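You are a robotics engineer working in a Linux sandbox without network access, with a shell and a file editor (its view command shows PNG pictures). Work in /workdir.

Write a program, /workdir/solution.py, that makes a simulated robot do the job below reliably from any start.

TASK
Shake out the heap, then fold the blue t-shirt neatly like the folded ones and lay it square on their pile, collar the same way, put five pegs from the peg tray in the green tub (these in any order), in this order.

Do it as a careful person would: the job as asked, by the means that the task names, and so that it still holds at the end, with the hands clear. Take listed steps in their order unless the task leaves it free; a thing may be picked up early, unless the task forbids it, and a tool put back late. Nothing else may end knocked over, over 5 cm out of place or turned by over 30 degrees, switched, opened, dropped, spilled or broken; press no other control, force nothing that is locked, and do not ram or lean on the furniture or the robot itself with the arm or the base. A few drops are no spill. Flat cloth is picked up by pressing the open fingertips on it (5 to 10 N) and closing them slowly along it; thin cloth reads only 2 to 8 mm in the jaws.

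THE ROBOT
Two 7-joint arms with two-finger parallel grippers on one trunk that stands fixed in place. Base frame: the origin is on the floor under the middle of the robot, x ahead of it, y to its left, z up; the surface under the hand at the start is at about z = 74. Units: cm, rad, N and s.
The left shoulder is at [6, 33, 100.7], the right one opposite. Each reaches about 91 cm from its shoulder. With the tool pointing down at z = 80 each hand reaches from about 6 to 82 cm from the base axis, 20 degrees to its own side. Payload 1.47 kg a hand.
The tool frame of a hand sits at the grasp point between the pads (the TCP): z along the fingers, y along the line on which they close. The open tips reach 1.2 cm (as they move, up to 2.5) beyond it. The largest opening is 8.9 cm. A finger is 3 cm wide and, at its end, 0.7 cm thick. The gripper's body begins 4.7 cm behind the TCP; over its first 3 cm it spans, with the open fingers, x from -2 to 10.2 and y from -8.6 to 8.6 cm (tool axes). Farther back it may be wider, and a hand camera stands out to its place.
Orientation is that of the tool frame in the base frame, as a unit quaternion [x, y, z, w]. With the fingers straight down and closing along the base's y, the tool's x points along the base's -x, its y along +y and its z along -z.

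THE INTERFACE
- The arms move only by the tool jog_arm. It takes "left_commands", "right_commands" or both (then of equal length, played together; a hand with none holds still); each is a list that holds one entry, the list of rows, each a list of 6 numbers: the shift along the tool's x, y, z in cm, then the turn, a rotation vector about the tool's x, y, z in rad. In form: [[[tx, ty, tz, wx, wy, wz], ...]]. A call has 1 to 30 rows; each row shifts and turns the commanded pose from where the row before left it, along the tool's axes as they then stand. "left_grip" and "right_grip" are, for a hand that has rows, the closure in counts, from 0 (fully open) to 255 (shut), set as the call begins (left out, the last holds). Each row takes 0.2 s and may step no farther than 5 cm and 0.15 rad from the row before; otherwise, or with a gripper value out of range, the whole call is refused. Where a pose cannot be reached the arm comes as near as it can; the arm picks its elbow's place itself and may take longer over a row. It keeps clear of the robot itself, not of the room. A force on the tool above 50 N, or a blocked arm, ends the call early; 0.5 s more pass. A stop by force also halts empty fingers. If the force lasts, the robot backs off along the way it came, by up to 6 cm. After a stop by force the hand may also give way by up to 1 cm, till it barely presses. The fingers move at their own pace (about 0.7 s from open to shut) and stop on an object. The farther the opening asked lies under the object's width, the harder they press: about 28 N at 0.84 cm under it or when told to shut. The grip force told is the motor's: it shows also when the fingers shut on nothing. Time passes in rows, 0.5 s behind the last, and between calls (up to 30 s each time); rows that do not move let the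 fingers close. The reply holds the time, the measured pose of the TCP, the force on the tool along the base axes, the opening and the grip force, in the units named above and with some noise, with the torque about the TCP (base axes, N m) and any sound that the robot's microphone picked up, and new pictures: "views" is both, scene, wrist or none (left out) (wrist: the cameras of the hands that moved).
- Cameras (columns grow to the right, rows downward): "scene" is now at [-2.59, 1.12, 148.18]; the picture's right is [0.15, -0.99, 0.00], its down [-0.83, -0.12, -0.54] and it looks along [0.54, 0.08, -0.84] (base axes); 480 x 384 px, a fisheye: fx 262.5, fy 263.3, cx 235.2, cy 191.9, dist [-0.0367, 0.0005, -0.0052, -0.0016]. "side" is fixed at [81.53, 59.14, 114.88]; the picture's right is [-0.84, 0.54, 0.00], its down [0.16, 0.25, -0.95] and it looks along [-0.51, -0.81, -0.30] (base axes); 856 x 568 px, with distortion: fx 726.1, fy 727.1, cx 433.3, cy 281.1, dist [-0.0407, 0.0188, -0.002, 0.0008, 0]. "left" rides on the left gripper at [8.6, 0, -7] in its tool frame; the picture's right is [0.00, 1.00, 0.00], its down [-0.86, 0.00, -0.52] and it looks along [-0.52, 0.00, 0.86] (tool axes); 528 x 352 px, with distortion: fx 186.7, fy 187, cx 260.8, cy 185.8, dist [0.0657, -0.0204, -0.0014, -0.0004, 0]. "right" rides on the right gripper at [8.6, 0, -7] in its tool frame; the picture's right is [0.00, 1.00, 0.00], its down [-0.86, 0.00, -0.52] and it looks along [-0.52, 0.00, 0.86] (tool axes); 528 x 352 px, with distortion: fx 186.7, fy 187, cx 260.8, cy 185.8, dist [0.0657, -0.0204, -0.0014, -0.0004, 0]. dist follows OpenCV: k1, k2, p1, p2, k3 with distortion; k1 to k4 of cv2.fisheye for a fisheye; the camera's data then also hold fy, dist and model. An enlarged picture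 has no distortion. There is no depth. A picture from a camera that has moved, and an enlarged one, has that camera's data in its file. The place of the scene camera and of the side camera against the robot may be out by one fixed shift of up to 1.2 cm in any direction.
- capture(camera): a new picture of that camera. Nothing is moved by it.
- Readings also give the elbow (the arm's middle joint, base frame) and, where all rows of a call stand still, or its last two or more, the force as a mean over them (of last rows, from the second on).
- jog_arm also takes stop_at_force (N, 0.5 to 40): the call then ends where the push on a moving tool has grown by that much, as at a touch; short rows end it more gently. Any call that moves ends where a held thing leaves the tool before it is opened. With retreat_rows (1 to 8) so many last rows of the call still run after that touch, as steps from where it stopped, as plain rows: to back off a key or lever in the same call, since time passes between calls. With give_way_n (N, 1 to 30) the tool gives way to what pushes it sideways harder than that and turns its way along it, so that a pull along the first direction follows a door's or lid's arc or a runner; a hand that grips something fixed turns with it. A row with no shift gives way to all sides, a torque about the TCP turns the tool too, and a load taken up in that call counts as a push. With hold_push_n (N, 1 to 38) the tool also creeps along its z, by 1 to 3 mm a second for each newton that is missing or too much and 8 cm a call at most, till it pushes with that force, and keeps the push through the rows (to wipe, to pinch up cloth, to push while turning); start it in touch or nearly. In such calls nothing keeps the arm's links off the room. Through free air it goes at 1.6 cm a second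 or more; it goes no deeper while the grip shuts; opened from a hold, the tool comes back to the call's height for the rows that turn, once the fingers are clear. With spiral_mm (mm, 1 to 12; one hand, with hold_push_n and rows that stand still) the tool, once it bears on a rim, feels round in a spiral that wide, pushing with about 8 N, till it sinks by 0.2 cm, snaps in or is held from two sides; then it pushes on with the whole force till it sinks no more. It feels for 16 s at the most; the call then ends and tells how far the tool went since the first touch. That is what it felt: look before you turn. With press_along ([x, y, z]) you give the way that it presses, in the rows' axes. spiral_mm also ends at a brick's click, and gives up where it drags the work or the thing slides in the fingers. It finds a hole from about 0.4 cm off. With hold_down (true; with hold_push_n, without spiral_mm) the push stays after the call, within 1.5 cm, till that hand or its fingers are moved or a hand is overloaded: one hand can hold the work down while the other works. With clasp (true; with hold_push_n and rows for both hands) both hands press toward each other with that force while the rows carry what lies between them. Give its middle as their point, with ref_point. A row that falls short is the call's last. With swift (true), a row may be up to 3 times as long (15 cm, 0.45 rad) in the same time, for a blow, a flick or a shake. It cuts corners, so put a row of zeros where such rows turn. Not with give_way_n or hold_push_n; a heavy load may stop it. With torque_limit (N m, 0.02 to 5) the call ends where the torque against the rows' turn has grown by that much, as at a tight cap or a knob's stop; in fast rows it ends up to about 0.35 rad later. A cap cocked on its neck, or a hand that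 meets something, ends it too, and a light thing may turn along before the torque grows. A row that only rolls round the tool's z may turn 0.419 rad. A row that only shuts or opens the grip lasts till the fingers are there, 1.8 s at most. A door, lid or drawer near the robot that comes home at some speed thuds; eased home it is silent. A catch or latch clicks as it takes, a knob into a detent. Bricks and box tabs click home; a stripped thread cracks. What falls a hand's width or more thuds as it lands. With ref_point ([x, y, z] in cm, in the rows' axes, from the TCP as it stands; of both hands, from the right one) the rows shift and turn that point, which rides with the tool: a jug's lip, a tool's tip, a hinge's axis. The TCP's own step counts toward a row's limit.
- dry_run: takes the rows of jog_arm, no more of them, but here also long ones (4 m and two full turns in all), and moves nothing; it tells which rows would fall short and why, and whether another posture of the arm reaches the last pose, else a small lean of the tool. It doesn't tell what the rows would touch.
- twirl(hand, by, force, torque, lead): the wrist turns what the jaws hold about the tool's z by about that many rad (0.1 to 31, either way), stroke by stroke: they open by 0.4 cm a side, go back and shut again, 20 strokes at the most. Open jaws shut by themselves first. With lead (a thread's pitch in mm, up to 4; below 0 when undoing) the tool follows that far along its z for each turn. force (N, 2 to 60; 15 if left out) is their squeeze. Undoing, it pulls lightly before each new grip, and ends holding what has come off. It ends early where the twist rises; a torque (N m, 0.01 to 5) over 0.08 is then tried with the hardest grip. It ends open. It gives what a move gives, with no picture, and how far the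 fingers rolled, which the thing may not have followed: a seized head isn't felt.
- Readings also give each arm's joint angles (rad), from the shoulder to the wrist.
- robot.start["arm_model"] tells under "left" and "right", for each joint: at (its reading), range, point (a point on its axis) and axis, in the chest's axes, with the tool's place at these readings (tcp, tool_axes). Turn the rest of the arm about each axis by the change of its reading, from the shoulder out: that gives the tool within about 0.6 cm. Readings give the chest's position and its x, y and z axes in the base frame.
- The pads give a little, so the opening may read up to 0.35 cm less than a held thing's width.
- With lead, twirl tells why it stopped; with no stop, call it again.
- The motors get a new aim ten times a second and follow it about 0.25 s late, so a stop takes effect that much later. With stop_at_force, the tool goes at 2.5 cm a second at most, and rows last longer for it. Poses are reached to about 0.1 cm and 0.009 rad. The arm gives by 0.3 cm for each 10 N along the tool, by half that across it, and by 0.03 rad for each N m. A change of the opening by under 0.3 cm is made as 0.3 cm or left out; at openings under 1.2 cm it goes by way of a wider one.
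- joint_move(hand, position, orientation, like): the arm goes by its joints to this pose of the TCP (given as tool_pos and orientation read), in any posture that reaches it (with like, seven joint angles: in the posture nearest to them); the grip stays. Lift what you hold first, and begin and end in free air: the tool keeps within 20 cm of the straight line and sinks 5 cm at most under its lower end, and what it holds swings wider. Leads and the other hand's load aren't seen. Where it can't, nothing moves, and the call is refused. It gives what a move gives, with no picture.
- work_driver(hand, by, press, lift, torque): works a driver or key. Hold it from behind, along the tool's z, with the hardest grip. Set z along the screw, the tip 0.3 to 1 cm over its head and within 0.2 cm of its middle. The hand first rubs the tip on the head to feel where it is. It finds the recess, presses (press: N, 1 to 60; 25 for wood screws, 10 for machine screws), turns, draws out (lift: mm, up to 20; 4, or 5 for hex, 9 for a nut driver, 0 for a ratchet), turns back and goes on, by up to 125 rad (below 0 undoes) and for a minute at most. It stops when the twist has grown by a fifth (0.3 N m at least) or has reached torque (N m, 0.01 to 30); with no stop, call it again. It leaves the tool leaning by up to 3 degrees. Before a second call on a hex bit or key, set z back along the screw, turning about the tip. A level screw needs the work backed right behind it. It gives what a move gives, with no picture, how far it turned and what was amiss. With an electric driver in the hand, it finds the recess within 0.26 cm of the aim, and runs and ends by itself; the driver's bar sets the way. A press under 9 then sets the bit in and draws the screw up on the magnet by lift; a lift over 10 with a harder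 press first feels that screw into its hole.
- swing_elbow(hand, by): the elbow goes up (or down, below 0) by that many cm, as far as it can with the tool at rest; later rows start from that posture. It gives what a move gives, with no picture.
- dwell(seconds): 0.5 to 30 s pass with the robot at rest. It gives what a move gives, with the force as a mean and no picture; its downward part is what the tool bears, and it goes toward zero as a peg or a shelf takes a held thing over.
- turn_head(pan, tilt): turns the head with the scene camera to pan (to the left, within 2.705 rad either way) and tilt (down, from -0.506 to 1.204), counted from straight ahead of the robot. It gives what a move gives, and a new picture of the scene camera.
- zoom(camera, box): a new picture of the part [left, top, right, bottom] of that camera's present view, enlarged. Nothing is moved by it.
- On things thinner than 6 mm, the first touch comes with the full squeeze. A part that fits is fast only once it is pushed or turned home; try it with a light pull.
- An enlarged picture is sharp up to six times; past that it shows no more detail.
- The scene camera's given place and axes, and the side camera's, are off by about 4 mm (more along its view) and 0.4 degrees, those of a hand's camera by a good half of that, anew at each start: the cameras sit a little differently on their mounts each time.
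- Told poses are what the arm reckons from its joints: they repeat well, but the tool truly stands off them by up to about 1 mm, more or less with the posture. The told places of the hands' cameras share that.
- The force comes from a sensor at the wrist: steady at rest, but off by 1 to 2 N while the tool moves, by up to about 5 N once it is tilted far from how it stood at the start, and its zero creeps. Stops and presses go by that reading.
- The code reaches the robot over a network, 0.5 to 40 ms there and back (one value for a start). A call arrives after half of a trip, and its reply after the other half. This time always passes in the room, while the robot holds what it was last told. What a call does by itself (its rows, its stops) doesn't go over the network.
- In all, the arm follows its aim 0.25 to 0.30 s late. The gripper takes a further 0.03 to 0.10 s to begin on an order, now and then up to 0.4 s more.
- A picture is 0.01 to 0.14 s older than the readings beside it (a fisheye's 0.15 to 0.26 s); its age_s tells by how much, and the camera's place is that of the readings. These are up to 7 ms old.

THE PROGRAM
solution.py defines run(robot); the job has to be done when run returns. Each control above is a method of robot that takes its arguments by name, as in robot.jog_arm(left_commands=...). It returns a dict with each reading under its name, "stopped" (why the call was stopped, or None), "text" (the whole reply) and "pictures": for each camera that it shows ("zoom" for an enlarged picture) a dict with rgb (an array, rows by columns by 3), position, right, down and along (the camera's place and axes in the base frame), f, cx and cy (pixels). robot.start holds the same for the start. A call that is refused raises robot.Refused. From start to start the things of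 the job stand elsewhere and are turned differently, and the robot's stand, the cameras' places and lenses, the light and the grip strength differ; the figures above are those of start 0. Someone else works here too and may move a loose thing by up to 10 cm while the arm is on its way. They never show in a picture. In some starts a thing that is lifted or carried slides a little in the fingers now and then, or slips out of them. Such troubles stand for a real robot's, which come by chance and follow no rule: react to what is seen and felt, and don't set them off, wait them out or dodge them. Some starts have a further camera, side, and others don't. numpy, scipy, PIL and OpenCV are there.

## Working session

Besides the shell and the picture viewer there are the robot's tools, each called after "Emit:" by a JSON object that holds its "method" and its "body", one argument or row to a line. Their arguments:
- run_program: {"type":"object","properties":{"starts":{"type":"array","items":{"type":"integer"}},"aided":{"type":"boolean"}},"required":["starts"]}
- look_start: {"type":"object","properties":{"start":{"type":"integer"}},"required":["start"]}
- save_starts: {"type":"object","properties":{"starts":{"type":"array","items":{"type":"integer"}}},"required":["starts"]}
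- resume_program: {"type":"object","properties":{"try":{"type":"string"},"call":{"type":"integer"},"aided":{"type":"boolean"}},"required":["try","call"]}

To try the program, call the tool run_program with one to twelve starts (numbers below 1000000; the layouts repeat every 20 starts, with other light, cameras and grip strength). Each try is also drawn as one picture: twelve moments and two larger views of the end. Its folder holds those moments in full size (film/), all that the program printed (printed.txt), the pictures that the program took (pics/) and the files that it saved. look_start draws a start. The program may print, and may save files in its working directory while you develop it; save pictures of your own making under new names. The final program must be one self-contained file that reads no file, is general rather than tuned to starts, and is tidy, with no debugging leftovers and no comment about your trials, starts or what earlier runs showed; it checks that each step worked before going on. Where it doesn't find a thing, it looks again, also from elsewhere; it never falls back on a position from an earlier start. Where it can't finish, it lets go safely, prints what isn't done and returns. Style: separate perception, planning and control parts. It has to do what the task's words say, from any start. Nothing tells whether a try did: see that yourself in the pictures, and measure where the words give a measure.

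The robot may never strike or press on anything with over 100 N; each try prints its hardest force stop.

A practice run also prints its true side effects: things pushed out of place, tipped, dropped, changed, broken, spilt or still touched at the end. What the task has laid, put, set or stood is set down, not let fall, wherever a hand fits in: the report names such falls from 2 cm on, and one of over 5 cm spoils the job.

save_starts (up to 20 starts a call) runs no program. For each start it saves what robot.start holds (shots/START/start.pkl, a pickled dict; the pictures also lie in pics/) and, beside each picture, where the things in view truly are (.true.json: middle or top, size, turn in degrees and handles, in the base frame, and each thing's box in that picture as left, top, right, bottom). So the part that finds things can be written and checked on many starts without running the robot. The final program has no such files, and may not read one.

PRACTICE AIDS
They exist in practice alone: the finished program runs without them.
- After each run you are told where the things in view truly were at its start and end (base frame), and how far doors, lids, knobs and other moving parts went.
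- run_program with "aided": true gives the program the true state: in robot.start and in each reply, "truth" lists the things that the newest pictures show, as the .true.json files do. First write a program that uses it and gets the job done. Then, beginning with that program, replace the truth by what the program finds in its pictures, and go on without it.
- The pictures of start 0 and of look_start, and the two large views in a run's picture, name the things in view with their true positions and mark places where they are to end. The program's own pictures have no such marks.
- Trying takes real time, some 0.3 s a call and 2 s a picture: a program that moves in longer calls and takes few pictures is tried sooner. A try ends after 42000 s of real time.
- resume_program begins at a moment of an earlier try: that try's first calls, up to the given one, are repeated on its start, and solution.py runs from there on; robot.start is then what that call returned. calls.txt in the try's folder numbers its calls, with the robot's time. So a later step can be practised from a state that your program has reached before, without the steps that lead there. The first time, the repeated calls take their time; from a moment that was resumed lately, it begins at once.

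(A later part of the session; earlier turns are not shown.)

```bash
cd /workdir; cat dev/src/a_head.py dev/src/d_plan.py
```

```text
"""Shakes out a t-shirt, folds it, lays it on the pile and puts five pegs in the tub.

Lengths are in cm and angles in rad. On a shirt, u runs from the collar to the hem and v to the left of that.
"""
from contextlib import suppress
from itertools import permutations

import cv2
import numpy as np
from scipy.ndimage import gaussian_filter1d
from scipy.optimize import least_squares
from scipy.spatial import cKDTree
from scipy.spatial.transform import Rotation
from scipy.stats import theilslopes
import time, json, builtins, sys  #DEV
np.set_printoptions(precision=1, suppress=True, linewidth=170)  #DEV
_LOG = open('log.txt', 'w'); _T0 = time.time()  #DEV
def _r(x): return round(float(x), 2) if isinstance(x, (float, np.floating)) else {k: _r(v) for k, v in x.items()} if isinstance(x, dict) else [_r(v) for v in x] if isinstance(x, (list, tuple)) else x  #DEV
def log(*a): builtins.print(*[_r(x) for x in a], file=_LOG, flush=True)  #DEV

TABLE = 74.0
QUARTER = np.pi / 2
SIDE = {"left": 1, "right": -1}
OTHER = {"left": "right", "right": "left"}


class Trouble(Exception):
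    """A step that could not be done."""


# ---------------------------------------------------------------- geometry

def vec(*values):
    return np.array(values, float)


def norm(v):
    return float(np.linalg.norm(v))


def unit(v):
    return v / max(norm(v), 1e-9)


def heading(angle):
    return vec(np.cos(angle), np.sin(angle))


def bearing(v):
    return float(np.arctan2(v[1], v[0]))


def leftward(v):
    return vec(-v[1], v[0])


def wrap(angle, period=2 * np.pi):
    return (angle + period / 2) % period - period / 2


def turn(rotvec):
    return Rotation.from_rotvec(rotvec).as_matrix()


def rotvec(matrix):
    return Rotation.from_matrix(matrix).as_rotvec()


def distances(points, point):
    return np.linalg.norm(points - point, axis=-1)


def at_height(points, z):
    return np.concatenate([points, np.full(np.shape(points)[:-1] + (1,), z)], -1)


def resample(points, step):
    """Points at equal distances along a closed polyline."""
    points = np.vstack([points, points[:1]])
    run_length = np.r_[0, np.cumsum(np.linalg.norm(np.diff(points, axis=0), axis=1))]
    at = np.arange(0, run_length[-1], step)
    return np.column_stack([np.interp(at, run_length, column) for column in points.T])


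def normals(outline, span):
    """The outward normals of an anticlockwise outline."""
    along = np.roll(outline, -span, 0) - np.roll(outline, span, 0)
    return along[:, ::-1] * [1, -1] / (np.linalg.norm(along, axis=1, keepdims=True) + 1e-9)


def bends(outline, span):
    """By how much an anticlockwise outline turns to the left at each point."""
    edge = outline @ [1, 1j]
    return np.angle((np.roll(edge, -span) - edge) * np.conj(edge - np.roll(edge, span)))


class Frame:
    """Axes u and v on the table."""

    def __init__(self, origin, yaw):
        self.origin, self.yaw = vec(*origin), float(yaw)
        self.u, self.v = heading(yaw), leftward(heading(yaw))

    def at(self, u, v):
        return self.origin + np.multiply.outer(u, self.u) + np.multiply.outer(v, self.v)

    def local(self, points):
        return (points - self.origin) @ np.column_stack([self.u, self.v])
    def __repr__(self): return f"<{self.origin} {np.degrees(self.yaw):.1f} {getattr(self, 'size', '')}>"  #DEV


class Box(Frame):
    """A rectangle around its origin."""

    def __init__(self, origin, yaw, size):
        super().__init__(origin, yaw)
        self.size = vec(*size)

    @classmethod
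    def around(cls, points):
        yaw = wrap(np.radians(cv2.minAreaRect(points.astype(np.float32))[2]), np.pi / 2)
        return cls.aligned(points, yaw)

    @classmethod
    def aligned(cls, points, yaw):
        frame = Frame((0, 0), yaw)
        local = frame.local(points)
        return cls(frame.at(*(local.min(0) + local.max(0)) / 2), yaw, np.ptp(local, axis=0))

    def lengthwise(self):
        """The same rectangle with u along its longer side."""
        return self if self.size[0] >= self.size[1] else Box(self.origin, self.yaw + QUARTER, self.size[::-1])

    def corners(self):
        return self.at(*(np.array([(1, 1), (-1, 1), (-1, -1), (1, -1)]) * self.size / 2).T)

    def gap(self, points):
        """How far the points lie outside; below 0 inside."""
        beyond = np.abs(self.local(points)) - self.size / 2
        return np.linalg.norm(np.maximum(beyond, 0), axis=-1) + np.minimum(beyond.max(-1), 0)


# ---------------------------------------------------------------- planning

TIP = 2.5          # how far the nearly shut fingertips reach beyond the TCP
STRETCH = 61.5     # the longest distance from shoulder to wrist that is used
REACH = 84.0       # how far from its shoulder a hand can pinch on the table
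SHELF = (57, 124)  # the hand's axis stays in front of this x or under this z
DROP = 65.5        # how far the neck hangs below a pinch at the hem
HANG = TABLE + DROP + 4
DOWN = np.diag([1.0, -1.0, -1.0])
SHOULDER = {hand: vec(6, 33 * side, 100.7) for hand, side in SIDE.items()}


def aim(xy, z, yaw=0.0, lean=0.0, tilt=0.0):
    """A goal for a hand: its fingertips' place, the bearing of its camera, its least lean and its sideways tilt."""
    return vec(xy[0], xy[1], z, yaw, lean, tilt)


PARK = {"left": aim((42, 48), 102), "right": aim((42, -32), 102)}


def lean_needed(hand, tip):
    """The least lean away from the shoulder with which the fingertips reach a point, clear of the shelves."""
    offset = tip - SHOULDER[hand]
    lean = np.linspace(0, 2.2, 221)
    out = norm(offset[:2]) - (24.7 + TIP) * np.sin(lean) - 7.6 * np.cos(lean)
    up = offset[2] + (24.7 + TIP) * np.cos(lean) - 7.6 * np.sin(lean)
    back = np.linspace(0, 30, 31)[:, None]
    x = tip[0] - back * np.sin(lean) * unit(offset[:2])[0]
    z = tip[2] + back * np.cos(lean)
    spare, headroom = STRETCH - np.hypot(out, up), np.maximum(SHELF[0] - x, SHELF[1] - z).min(0)
    return lean[np.argmax(100 * np.minimum(spare, 0) + np.minimum(headroom, 0))]


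def tool_pose(hand, goal):
    """The TCP's position and axes for an aim."""
    tip, (yaw, lean, tilt) = goal[:3], goal[3:]
    outward = unit((tip - SHOULDER[hand])[:2])
    upright = turn([0, 0, yaw]) @ turn([tilt, 0, 0]) @ DOWN
    needed = lean_needed(hand, tip)
    if needed > 0:
        lean = max(lean, needed - min(np.arcsin(upright[:2, 2] @ outward), 0))
    axes = turn(lean * vec(outward[1], -outward[0], 0)) @ upright
    return tip - TIP * axes[:, 2], axes


def solve_arm(hand, model, chest, goal):
    """Joint angles for an aim, near the posture with the elbow up and the wrist unwound."""
    position, axes = tool_pose(hand, goal)
    towards = bearing(goal[:2] - SHOULDER[hand][:2])
    angles = vec(0, -0.2, 0, 1.8, 0, 1.5, SIDE[hand] * (goal[3] - towards))
    for _ in range(60):
        spin, shift, joints = np.eye(3), np.array(chest, float), []
        for point, axis, change in zip(np.array(model["point"]), np.array(model["axis"]), angles - model["at"]):
            joints.append((spin @ point + shift, spin @ axis))
            own = turn(unit(axis) * change)
            shift, spin = shift + spin @ (point - own @ point), spin @ own
        tcp = spin @ model["tcp"] + shift
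        error = np.r_[(position - tcp) / 30, rotvec(axes @ (spin @ np.transpose(model["tool_axes"])).T)]
        jacobian = np.array([np.r_[np.cross(axis, tcp - point) / 30, axis] for point, axis in joints]).T
        step = jacobian.T @ np.linalg.solve(jacobian @ jacobian.T + 0.003 * np.eye(6), error)
        angles = np.clip(angles + step * min(1, 0.3 / (np.abs(step).max() + 1e-9)), *np.transpose(model["range"]))
    return angles


def closure(opening):
    return int(np.interp(opening, [0, 4.0, 4.75, 5.4, 8.87], [245, 140, 120, 100, 0])) if opening else 255


def abreast(frame, u, half, z, angle=0.0):
    """Aims for both hands, to either side of a frame's axis and turned inward by an angle."""
    return {hand: aim(frame.at(u, side * half), z, frame.yaw - side * angle) for hand, side in SIDE.items()}


def along_edge(frame, places, v, z, lag=0.0):
    """Aims for both hands at their places along a frame's u. The right wrist may lag behind in a turn to the right."""
    return {hand: aim(frame.at(u, v), z, frame.yaw + lag * (hand == "right")) for hand, u in places.items()}


class Pinch:
    """Open fingertips set astride an edge of the cloth: level, with the outer one a little lower."""

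    def __init__(self, hand, point, outward, yaw=None, opening=4.7, lean=0.0, z=TABLE + 0.2):
        self.hand, self.point, self.outward, self.opening = hand, point, outward, opening
        self.radius = norm(point - SHOULDER[hand][:2])
        towards = bearing(point - SHOULDER[hand][:2])
        wanted = towards if yaw is None else yaw
        twist = wanted + wrap(bearing(outward) - QUARTER - wanted, np.pi) - towards
        self.lean = max(lean, lean_needed(hand, vec(*point, z)))
        free = max(np.arcsin(0.08 / max(self.lean, 0.08)), 0.15)
        half_turns = np.round(twist / np.pi) if self.lean < 0.3 else 0
        twist = np.clip(half_turns * np.pi + np.clip(wrap(twist, np.pi), -free, free), -2.85, 2.85)
        self.aim = aim(point, z, towards + twist, lean)
        for _ in range(3):
            closing = tool_pose(hand, self.aim)[1][:, 1]
            self.aim[5] += np.arcsin(closing[2]) + 0.07 * np.clip(2 * closing[:2] @ outward, -1, 1)

    @property
    def approach(self):
        """The aim from which the hand comes down; a hand that leans under the other arm comes from its own side."""
        return self.aim + vec(*22 * self.aim[4] * unit(SHOULDER[self.hand][:2] - self.point), 15 - 4 * self.aim[4], 0, 0, 0)

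    def possible(self, room):
        fingers = Box(self.point, self.aim[3], (3, self.opening + 1.4))
        return self.radius <= REACH and room.clearance(resample(fingers.corners(), 1)).min() > 0.8


def pinch_near(hand, cloth, room, spot, outward, inset, within=5.0, **options):
    """A pinch at a spot of the cloth's edge or else at the nearest one where the fingers have room, or None."""
    gaps = distances(cloth.points, spot)
    order = np.argsort(gaps)[:np.sum(gaps < within)]
    for point, normal in [(spot, outward)] + list(zip(cloth.points[order], cloth.outward[order])):
        pinch = Pinch(hand, point - inset * normal, normal, **options)
        if pinch.possible(room):
            return pinch
    return None


def pinch_tip(cloth, room, merits, lean=0.0):
    """A pinch at a pointed part of the cloth. The merits tell by hand how welcome each point of the outline is."""
    hands = list(merits)
    merit = np.array([merits[hand] + 6 * cloth.bend + 17 * cloth.broad_bend for hand in hands])
    for which, i in zip(*np.unravel_index(np.argsort(-merit, axis=None)[:np.isfinite(merit).sum()], merit.shape)):
        outward = cloth.pointing(cloth.points[i])
        pinch = Pinch(hands[which], cloth.points[i] - 1.8 * outward, outward, opening=5.4, lean=lean)
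        if pinch.possible(room):
            return pinch
    raise Trouble("no part of the shirt can be reached")


def pinch_farthest(hands, cloth, room, place):
    """A pinch at the tip that lies farthest from a place, by the nearest of these hands."""
    return pinch_tip(cloth, room, {hand: 2 * distances(cloth.points, place) - 0.02 * distances(cloth.points, SHOULDER[hand][:2])
                                   for hand in hands})


def pinch_lowest(cloth, room, held):
    """A pinch at the tip that hung lowest, by the hand on its side."""
    x, y = (cloth.points - held).T
    return pinch_tip(cloth, room, {hand: np.where((side * y >= 0) & (x < -9), -x, -np.inf) for hand, side in SIDE.items()})


def pinch_beside(cloth, room, held, keeper, taker):
    """A pinch at the tip that hung on the side of the hand that keeps a corner of the hem."""
    x, y = (cloth.points - held).T
    merit = np.where(x < -9, 0.5 * SIDE[keeper] * y - x - 7 * cloth.broad_bend, -np.inf)
    return pinch_tip(cloth, room, {taker: merit}, lean=0.45 * (taker != keeper))


def pinch_hem(corners, cloth, room):
    """Pinches at both corners of a hem that points to the robot or to its right, or None."""
    across = unit(corners["left"] - corners["right"])
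    outward = leftward(across)
    pinches = [pinch_near(hand, cloth, room, corners[hand], unit(outward + side * across), 1.3, 3.5,
                          yaw=bearing(-outward) - side * 1.5 * QUARTER) for hand, side in SIDE.items()]
    return pinches if all(pinches) else None


def pinch_shoulder(hand, side, frame, cloth, room, **options):
    """A pinch as far out on the top edge of a sleeve as the fingers have room."""
    u, v = frame.local(cloth.points).T
    fit = (u > 8) & (u < 22) & (side * v > 15) & (cloth.outward @ frame.u < 0.1)
    for i in np.argsort(np.where(fit, 0.25 * u - side * v, np.inf))[:fit.sum()]:
        pinch = Pinch(hand, cloth.points[i] - 0.7 * cloth.outward[i], cloth.outward[i], **options)
        if pinch.possible(room):
            return pinch
    raise Trouble("a sleeve can't be reached")


def pinch_side(hand, side, frame, cloth, room, places, **options):
    """A pinch on a side edge, at the first of these u at which the fingers have room."""
    for u in places:
        v = side * (cloth.reach(frame, 1, side, u) - 0.9)
        if side * v > 8:
            pinch = Pinch(hand, frame.at(u, v), side * frame.v, **options)
            if pinch.possible(room):
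                return pinch
    raise Trouble("an edge of the shirt can't be reached")


def plan_middle(room):
    """A frame at the table's edge, midway between the linen tray and the things to the right."""
    return Frame((room.edge, np.clip(np.mean(room.free_strip()), -5, 20)), 0)


def plan_lane(room):
    """Where to lay the shirt out: its collar near, and with room for the fingers to its right."""
    u, v = np.transpose([(9, 26), (13, 29), (18, 29), (23, 28), (28, 27), (36, 27)])

    def cost(lane):
        right = min(box.gap(lane.at(u, -v)).min() for box in (room.peg_tray, room.tub))
        body, sleeve = (room.tray.gap(lane.at(u, reach)).min() for reach in (24.5, v))
        return np.maximum([4 - right, 1.5 - body, 2 - sleeve], 0) ** 2 @ [1, 1, 0.05] + 0.1 * abs(lane.origin[1] - 6)

    return min((Frame((max(room.edge + 4.5, 29), y), 0) for y in np.arange(-8, 24, 0.5)), key=cost)


def plan_slide(room, frame):
    """By how much the shirt has to go to the right, to be in reach and clear of the linen tray."""
    right, left = room.free_strip()
    return frame.at(15, 0)[1] - max(min(6, left - 36), right + 17)


def has_room(room, body):
    """Whether a shirt that lies there leaves the fingers room to fold it."""
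    places = body.at(*np.transpose([(0, 0), (12, -27), (18, -28), (24, -27), (33, -24), (10, 23.5), (35, 23.5)]))
    return bool(np.all(room.clearance(places) > [0.7, 0.8, 0.8, 0.8, 3.2, 0, 0]))


def plan_tray_way(room, home, limit):
    """The frames through which the linen tray goes to the left of a y, where both hands reach it, and turns left."""
    x = max(room.edge + 18, 44.5)
    stations = np.array([(*home.origin, home.yaw), (*home.at(0, -4), home.yaw), (x + 12, limit + 28, 0.95),
                         (x, limit + 21.5, home.yaw - room.pile.yaw + QUARTER)])
    steps = np.vstack([np.linspace(one, other, count, endpoint=False)
                       for one, other, count in zip(stations, stations[1:], (1, 7, 5))] + [stations[-1]])
    return [Frame(step[:2], step[2]) for step in steps]


class Flap:
    """A part of the shirt that both hands turn over a line, while the rest of the shirt keeps its outline.

    The line and that outline are given in the shirt's frame. The line has its u toward the flap.
    """

    def __init__(self, shirt, line, span, short, rest=None):
        self.shirt, self.rest, self.line, self.span = shirt, rest, line, span
        self.places, self.attitudes, self.further = {}, {}, dict.fromkeys(SIDE, -short)

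    @property
    def crease(self):
        return Frame(self.shirt.at(*self.line.origin), self.shirt.yaw + self.line.yaw)

    def hold(self, hand, point, yaw, lean=0.0):
        """Notes where and how a hand has the flap while that lies out flat."""
        self.places[hand], self.attitudes[hand] = self.crease.local(point), (yaw, lean)

    def slacken(self, by):
        """Brings the hands nearer to each other along the crease."""
        middle = np.mean(list(self.places.values()), 0)[1]
        for place in self.places.values():
            place[1] -= np.sign(place[1] - middle) * by / 2

    def aims(self, swing, height):
        """The hands at a swing from 1 (the flap out flat) to -1 (over), and at a share of the flap's width up.

        Each turns with its piece of cloth. A leaning hand, which passes under the other arm, keeps low and turns early.
        """
        aims = {}
        for hand, (radius, v) in self.places.items():
            yaw, lean = self.attitudes[hand]
            point = self.crease.at(radius * swing + min(swing, 0) * self.further[hand], v)
            turned, rise = (max(2 * swing - 1, -1), min(radius, 16)) if lean else (swing, radius)
            twist = wrap(yaw - self.crease.yaw - QUARTER, np.pi)
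            if abs(twist) > 1.1:
                twist = SIDE[hand] * (twist * SIDE[hand] % np.pi)
            yaw += (twist if turned > 0 else np.clip(twist, -0.95, 0.95)) * turned - twist
            lean *= np.clip((norm(point - SHOULDER[hand][:2]) - 36) / 22, 0, 1)
            aims[hand] = aim(point, TABLE + 0.9 + height * rise + 1.3 * (swing < 0), yaw, lean)
        return aims

    def overshoot(self, cloth):
        """How far the cloth still reaches beyond the crease on each hand's side, or None if that can't be seen."""
        along = np.arange(*self.span, 2.0)
        beyond = np.array([cloth.reach(self.crease, 0, 1, v) for v in along])
        seen = beyond > -8
        log('   beyond', beyond)  #DEV
        if seen.sum() < 3:
            return None
        ends = {hand: np.clip(place[1], *self.span) for hand, place in self.places.items()}
        return {hand: np.average(beyond[seen], weights=np.exp(-(2.4 * (along[seen] - end) / np.ptp(along)) ** 2))
                for hand, end in ends.items()}
```

```bash
cd /workdir; cp solution.py tmp/sol031.py; cat dev/src/e_ctl.py dev/src/b_cam.py
```

```text
# ----------------------------------------------------------------- control

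class Arms:
    """Moves the hands by aims for their fingertips, and takes pictures."""

    def __init__(self, robot):
        self.robot, self.state = robot, robot.start
        self.aims = {hand: aim(self.tip(hand), self.tip(hand)[2]) for hand in SIDE}
        self.holding = set()
        self.view, self.mount_error = None, np.zeros(6)
        self.calls = 0; self.reply = robot.start  #DEV

    def call(self, name, **arguments):
        reply = getattr(self.robot, name)(**arguments)
        self.calls += 1; self.reply = reply  #DEV
        if reply.get('stopped') and 'stop_at_force' not in arguments: log('   STOPPED', name, reply['stopped'])  #DEV
        if "left_tool_pos" in reply:
            self.state = reply
        return reply

    def note(self, tag):  #DEV
        r = self.state  #DEV
        log(f"[{self.calls} {r['clock']}s {time.time() - _T0:.0f}] {tag} L", self.tip('left'), r['left_opening'], vec(*r['left_force']), 'R', self.tip('right'), r['right_opening'], vec(*r['right_force']), 'j1j3', vec(*r['left_joint angles'])[[0, 2]], vec(*r['right_joint angles'])[[0, 2]])  #DEV
        t = self.truth()  #DEV
        if t: log('      hem', t['own_corners'][:2], 'slv', t['own_corners'][2:], 'neck', t['neck'], 'open', t['lies_open'], 'top', t['top_z'])  #DEV
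    def truth(self, name='blue t-shirt'):  #DEV
        return next((t for t in self.reply.get('truth', []) if t['name'] == name), None)  #DEV
    def pose(self, hand):
        return vec(*self.state[hand + "_tool_pos"]), Rotation.from_quat(self.state[hand + "_orientation"]).as_matrix()

    def tip(self, hand):
        position, axes = self.pose(hand)
        return position + TIP * axes[:, 2]

    def span(self):
        return norm(self.tip("left") - self.tip("right"))

    def opening(self, hand):
        return self.state[hand + "_opening"]

    def tension(self):
        """How hard the hands pull on each other, both together."""
        across = unit(self.tip("left") - self.tip("right"))
        return float((vec(*self.state["right_force"]) - vec(*self.state["left_force"])) @ across)

    def links(self):
        """Both arms as thick rods: their ends and their radius."""
        rods = []
        for hand in SIDE:
            position, axes = self.pose(hand)
            elbow, flange = vec(*self.state[hand + "_elbow"]), position - 24.7 * axes[:, 2]
            wrist = flange - 7.6 * unit(np.cross(axes[:, 2], np.cross(flange - elbow, axes[:, 2])))
            rods += [(SHOULDER[hand], elbow, 8), (elbow, wrist, 8), (flange, position - 8 * axes[:, 2], 6),
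                     (position - 8 * axes[:, 2], position + TIP * axes[:, 2], 3.5),
                     (position - 7 * axes[:, 2], position + axes @ vec(9, 0, -7), 3.5)]
        return rods

    def shifted(self, hand, xy=(0, 0), z=0.0):
        return self.aims[hand] + vec(*xy, z, 0, 0, 0)

    def lift(self, hands):
        """Raises these hands above all that stands on the table."""
        low = {hand: self.shifted(hand, z=TABLE + 14 - self.aims[hand][2]) for hand in hands
               if self.tip(hand)[2] < TABLE + 12}
        if low:
            self.move(low)

    def take_posture(self, goals):
        """Brings empty hands to their aims by the joints, which also sets the elbows up again."""
        self.lift(goals)
        waiting = sorted(goals, key=lambda hand: SIDE[hand] * (self.aims[hand][1] - goals[hand][1]))
        for hand in waiting * 2:
            if hand in waiting and self._joint_move(hand, goals[hand]):
                waiting.remove(hand)
        if waiting:
            self.move({hand: goals[hand] for hand in waiting})

    def _joint_move(self, hand, goal):
        position, axes = tool_pose(hand, goal)
        like = solve_arm(hand, self.robot.start["arm_model"][hand], self.state["chest position"], goal)
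        try:
            reply = self.call("joint_move", hand=hand, position=position.tolist(), like=like.tolist(),
                              orientation=Rotation.from_matrix(axes).as_quat().tolist())
        except self.robot.Refused as e:  #DEV
            log('   REFUSED', hand, goal, e); return False  #DEV
        except self.robot.Refused:
            return False
        if norm(self.tip(hand) - goal[:3]) > 2:
            self.aims[hand][:3] = self.tip(hand)
            raise Trouble("an arm was stopped on its way: " + str(reply["stopped"]))
        if np.abs(like - reply[hand + '_joint angles']).max() > 1: log('   POSTURE', hand, goal, like, reply[hand + '_joint angles'])  #DEV
        self.aims[hand] = goal.copy()
        return True

    def park(self, hands=SIDE):
        """Puts empty hands aside, out of the head's view of the table."""
        self.take_posture({hand: PARK[hand] for hand in hands if norm(self.tip(hand) - PARK[hand][:3]) > 1})

    def _path(self, waypoints, hands, step, twist):
        """Row by row: the leg of the way, and for each moving hand its position, its axes and its aim."""
        now = {hand: np.r_[self.tip(hand), self.aims[hand][3:]] for hand in hands}
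        slack = {hand: rotvec(self.pose(hand)[1] @ tool_pose(hand, now[hand])[1].T) for hand in hands}
        rows = [{hand: self.pose(hand) + (now[hand],) for hand in hands}]
        for leg, waypoint in enumerate(waypoints):
            goal = {hand: waypoint.get(hand, now[hand]) for hand in hands}
            count = max(1, int(np.ceil(max(norm((goal[hand] - now[hand])[:3]) for hand in hands) / step)),
                        int(max(abs(goal[hand][3] - now[hand][3]) for hand in hands) / 0.8))
            for share in np.arange(1, count + 1) / count:
                start, end = rows[-1], {}
                for hand in hands:
                    target = now[hand] + (goal[hand] - now[hand]) * share
                    axes = turn(slack[hand] * (1 - share)) @ tool_pose(hand, target)[1]
                    end[hand] = target[:3] - TIP * axes[:, 2], rotvec(start[hand][1].T @ axes), target
                parts = max(max(norm(end[hand][1]), norm(end[hand][0] - start[hand][0]) / 35) for hand in hands)
                for part in np.linspace(0, 1, 1 + max(1, int(np.ceil(parts / twist))))[1:]:
                    rows.append({hand: (start[hand][0] + (end[hand][0] - start[hand][0]) * part,
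                                        start[hand][1] @ turn(end[hand][1] * part), end[hand][2]) for hand in hands})
                    rows[-1]["leg"] = leg
            now, slack = goal, {hand: np.zeros(3) for hand in hands}
        return rows[1:]

    def move(self, *waypoints, step=4.5, jaws=None, **options):
        """Goes through the waypoints, each a dict of aims by hand. False where a touch that was asked for ends it."""
        hands = [hand for hand in SIDE if any(hand in waypoint for waypoint in waypoints)]
        for hand, opening in (jaws or {}).items():
            options[hand + "_grip"] = closure(opening)
        for _ in range(4):
            row = self._play(self._path(waypoints, hands, step, 0.4 if options.get("swift") else 0.135), hands, options)
            if row is None:
                return True
            if self.state["stopped"]:
                if "stop_at_force" in options:
                    return False
                if "blocked" not in self.state["stopped"]:
                    raise Trouble("a hand was stopped on its way: " + self.state["stopped"])
            waypoints = waypoints[row["leg"]:]
            self._ease(hands)
        raise Trouble("a place was out of reach")

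    def _ease(self, hands):
        """Draws arms that can't go on back a little, and raises elbows that have sunk."""
        self.call("jog_arm", **{hand + "_commands": [[[0, 0, -0.7, 0, 0, 0]] * 2] for hand in hands})
        for hand in hands:
            if abs(self.state[hand + "_joint angles"][2]) > 0.6:
                with suppress(self.robot.Refused):
                    self.call("swing_elbow", hand=hand, by=15)

    def _play(self, rows, hands, options):
        """Sends the rows. If they end early, gives the one at which that happened."""
        for first in range(0, len(rows), 30):
            batch, arguments = rows[first:first + 30], dict(options)
            for hand in hands:
                poses = [self.pose(hand)] + [row[hand][:2] for row in batch]
                steps = [np.r_[axes.T @ (there - here), rotvec(axes.T @ next_axes)]
                         for (here, axes), (there, next_axes) in zip(poses, poses[1:])]
                if first and len(steps) < 30 and not options.get("swift"):
                    steps = [steps[0] / 2] * 2 + steps[1:]
                most = vec(14.9, 0.44) if options.get("swift") else vec(4.99, 0.149)
                steps = [step / max(1, norm(step[:3]) / most[0], norm(step[3:]) / most[1]) for step in steps]
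                arguments[hand + "_commands"] = [[step.tolist() for step in steps]]
            stopped = self.call("jog_arm", **arguments)["stopped"]
            off = [max(norm(self.pose(hand)[0] - row[hand][0]) for hand in hands) for row in batch]
            ended = bool(stopped) or off[-1] > 1.5
            row = batch[np.argmin(off)] if ended else batch[-1]
            self.aims.update({hand: row[hand][2] for hand in hands})
            if ended:
                if not stopped: log('   SHORT', [(hand, batch[-1][hand][2], self.tip(hand), self.state[hand + '_joint angles']) for hand in hands], [l for l in self.state['text'].split('\n') if 'row' in l])  #DEV
                return row
        return None

    def nudge(self, shifts, rest=2, **options):
        """Shifts hands without turning them, by the rows given in base axes, and lets them come to rest."""
        for hand, rows in shifts.items():
            options[hand + "_commands"] = [[[*(self.pose(hand)[1].T @ row), 0, 0, 0] for row in rows] + [[0] * 6] * rest]
        stopped = self.call("jog_arm", **options)["stopped"]
        for hand in shifts:
            self.aims[hand] = np.r_[self.tip(hand), self.aims[hand][3:]]
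        if stopped:
            raise Trouble("a hand was stopped on its way: " + stopped)

    def still(self, hands, rows=1, jaws=None, **options):
        """Rows without motion, to work the jaws or to press."""
        for hand in hands:
            options[hand + "_commands"] = [[[0] * 6] * rows]
            if jaws is not None:
                options[hand + "_grip"] = closure(jaws)
        self.call("jog_arm", **options)

    def pinch(self, pinches, push=7):
        """Presses the fingertips on the cloth and shuts them along it; a hand that gets nothing tries further in."""
        log('   pinch', [(p.hand, p.aim[:2], np.degrees(p.aim[3]), p.lean, p.aim[5]) for p in pinches])  #DEV
        self.take_posture({pinch.hand: pinch.approach for pinch in pinches})
        for attempt in range(3):
            near = {pinch.hand: pinch.aim + vec(*-0.8 * attempt * pinch.outward, 1.2 + 1.6 * np.sin(pinch.lean), 0, 0, 0)
                    for pinch in pinches}
            self.move({hand: goal + vec(0, 0, 4, 0, 0, 0) for hand, goal in near.items()}, near,
                      jaws={pinch.hand: pinch.opening for pinch in pinches})
            down = unit(-sum(self.pose(hand)[1][2] for hand in near)).tolist()
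            self.still(near, 6, hold_push_n=push, press_along=down)
            self.still(near, 6, jaws=0, hold_push_n=push, press_along=down)
            self.note('shut')  #DEV
            self.holding |= {hand for hand in near if self.opening(hand) > 0.1}
            pinches = [pinch for pinch in pinches if pinch.hand not in self.holding]
            if not pinches:
                return
            log('   MISS', [p.hand for p in pinches])  #DEV
            self.still([pinch.hand for pinch in pinches], jaws=2)
        raise Trouble("the fingers did not get hold of the cloth")

    def release(self, hands, away=None, opening=2.4):
        """Opens the jaws and slides them off the cloth."""
        hands = list(hands)
        self.still(hands, jaws=opening)
        self.holding -= set(hands)
        if away is not None:
            self.move({hand: self.shifted(hand, away[hand], 0.5) for hand in hands}, step=1.5)

    def tighten(self, enough, stride, widest=80):
        """Moves the hands apart until the cloth between them pulls that much harder."""
        across = unit(self.tip("left") - self.tip("right"))
        self.still(SIDE, 3)
        slack, pull = self.tension(), 0.0
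        while pull < enough and self.span() < widest:
            step = np.interp(pull, [0.2 * enough, 0.7 * enough], [stride, 1.2])
            self.nudge({hand: [side * across * step / 2] for hand, side in SIDE.items()})
            pull = self.tension() - slack
            log('   span', self.span(), 'pull', pull, 'slack', slack)  #DEV

    def shake(self, stroke, times):
        """Swings the holding hands to and fro, fast."""
        rows = [stroke, -stroke] * times
        self.nudge({hand: rows for hand in self.holding}, 3, swift=True)

    def look(self):
        self.view = Picture(self.call("turn_head", pan=0.15, tilt=0.8)["pictures"]["scene"])

    def capture(self, hand):
        return Picture(self.call("capture", camera=hand)["pictures"][hand])

    def zoom(self, points):
        """An enlarged picture from the head that holds these points of the table."""
        pixels, size = self.view.project(at_height(np.array(points, float), TABLE)), self.view.rgb.shape[1::-1]
        box = np.r_[np.clip(pixels.min(0), 0, size), np.clip(pixels.max(0), 0, size)]
        reply = self.call("zoom", camera="scene", box=[int(side) for side in box])
        return Picture(reply["pictures"]["zoom"], self.mount_error)



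# -------------------------------------------------------------- perception

class Picture:
    """A picture together with the geometry of the camera that took it."""

    def __init__(self, data, mount_error=np.zeros(6)):
        self.data, self.rgb = data, data["rgb"]
        self.place = np.array(data["position"], float) + mount_error[:3]
        self.axes = np.array([data["right"], data["down"], data["along"]], float) @ turn(mount_error[3:]).T
        self.focal = vec(data["f"], data.get("fy", data["f"]))
        self.centre = vec(data["cx"], data["cy"])
        self.dist = np.array(data.get("dist", [0] * 5), float)
        self.fisheye = data.get("model") == "fisheye"

    def project(self, points):
        c = (np.asarray(points, float) - self.place) @ self.axes.T
        k = self.dist
        if self.fisheye:
            r = np.hypot(c[..., 0], c[..., 1]) + 1e-9
            angle = np.arctan2(r, c[..., 2])
            gain = angle * np.polyval([k[3], k[2], k[1], k[0], 1], angle ** 2) / r
            x, y = c[..., 0] * gain, c[..., 1] * gain
        else:
            depth = np.maximum(c[..., 2], 1e-3)
            x, y = c[..., 0] / depth, c[..., 1] / depth
            r2 = np.minimum(x * x + y * y, 3.5)
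            gain = np.polyval([k[4], k[1], k[0], 1], r2)
            x, y = (x * gain + 2 * k[2] * x * y + k[3] * (r2 + 2 * x * x),
                    y * gain + 2 * k[3] * x * y + k[2] * (r2 + 2 * y * y))
        return np.stack([x, y], -1) * self.focal + self.centre

    def cast(self, points, z):
        """Where the lines of sight through these points reach a height."""
        rays = points - self.place
        return (self.place + rays * (z - self.place[2]) / rays[:, 2:])[:, :2]

    def hidden(self, points, rods):
        """Which of these points lie behind one of the rods."""
        rays = points - self.place
        rays /= np.linalg.norm(rays, axis=1, keepdims=True)
        behind = np.zeros(len(points), bool)
        for start, end, radius in rods:
            for ball in np.linspace(start, end, 12) - self.place:
                behind |= np.linalg.norm(np.cross(rays, ball), axis=1) < radius
        return behind

    def sample(self, points):
        """The colours seen at a grid of points, black where they are out of view."""
        uv = self.project(points).astype(np.float32)
        return cv2.remap(self.rgb, uv[..., 0], uv[..., 1], cv2.INTER_LINEAR)


class Plan:
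    """A picture redrawn as seen from straight above, for things at one height."""

    def __init__(self, picture, z, box, cell=0.2):
        self.x0, x1, self.y0, y1 = box
        self.cell = cell
        self.x, self.y = np.meshgrid(np.arange(self.x0, x1, cell), np.arange(self.y0, y1, cell), indexing="ij")
        self.rgb = picture.sample(np.stack([self.x, self.y, np.full_like(self.x, z)], -1))

    def points(self, mask):
        return np.column_stack([self.x[mask], self.y[mask]])

    def cells(self, points):
        return ((points - [self.x0, self.y0]) / self.cell)[..., ::-1].astype(np.float32)

    def values(self, image, points):
        cells = self.cells(points)
        flat = cells.reshape(-1, cells.shape[-2], 2)
        return cv2.remap(image, flat, None, cv2.INTER_LINEAR, borderMode=cv2.BORDER_REPLICATE).reshape(cells.shape[:-1])

    def cover(self, points, margin):
        """The mask of the hull of these points, grown by a margin."""
        hull = cv2.convexHull(self.cells(points).round().astype(np.int32))
        mask = cv2.fillConvexPoly(np.zeros(self.x.shape, np.uint8), hull, 1)
        return cv2.polylines(mask, [hull], True, 1, 1 + int(2 * margin / self.cell)) > 0

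    def patches(self, mask, least):
        """The connected parts of a mask that have so many square cm, the largest first."""
        count, labels, stats, _ = cv2.connectedComponentsWithStats(mask.astype(np.uint8))
        order = 1 + np.argsort(-stats[1:count, cv2.CC_STAT_AREA])
        return [labels == i for i in order if stats[i, cv2.CC_STAT_AREA] * self.cell ** 2 >= least]

    def outline(self, mask, step=0.5):
        """The outer edge of a patch, anticlockwise."""
        contours = cv2.findContours(mask.astype(np.uint8), cv2.RETR_EXTERNAL, cv2.CHAIN_APPROX_NONE)[0]
        edge = max(contours, key=len)[:, 0, ::-1] * self.cell + [self.x0, self.y0]
        if cv2.contourArea(edge.astype(np.float32), oriented=True) < 0:
            edge = edge[::-1]
        return resample(gaussian_filter1d(edge, 1.5, axis=0, mode="wrap"), step)


def tint(rgb, channel, against, blur=0.8):
    """How much one colour channel outweighs another, whatever the brightness and the picture's colour cast."""
    smooth = cv2.GaussianBlur(rgb.astype(np.float32), (0, 0), blur)
    ratio = np.log((smooth[..., channel] + 8) / (smooth[..., against] + 8))
    lit = (smooth.max(2) > 40) & (smooth.max(2) < 245)
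    if lit.sum() < 50:
        return np.zeros_like(ratio)
    bright = lit & (smooth.mean(2) >= np.percentile(smooth.mean(2)[lit], 85))
    return np.where(smooth.max(2) > 12, ratio - np.median(ratio[bright]), 0)


def blue_mask(rgb):
    return (tint(rgb, 2, 0) > 0.25) & (tint(rgb, 2, 1) > 0.1) & (rgb[..., 0] < 200)


def green_mask(rgb):
    return (tint(rgb, 1, 0) > 0.25) & (tint(rgb, 1, 2) > 0.08)


def orange_mask(rgb):
    return (tint(rgb, 0, 1) > 0.16) & (tint(rgb, 0, 2) > 0.35) & (rgb[..., 0] > 50)


def window(point, reach):
    return point[0] - reach, point[0] + reach, point[1] - reach, point[1] + reach
```

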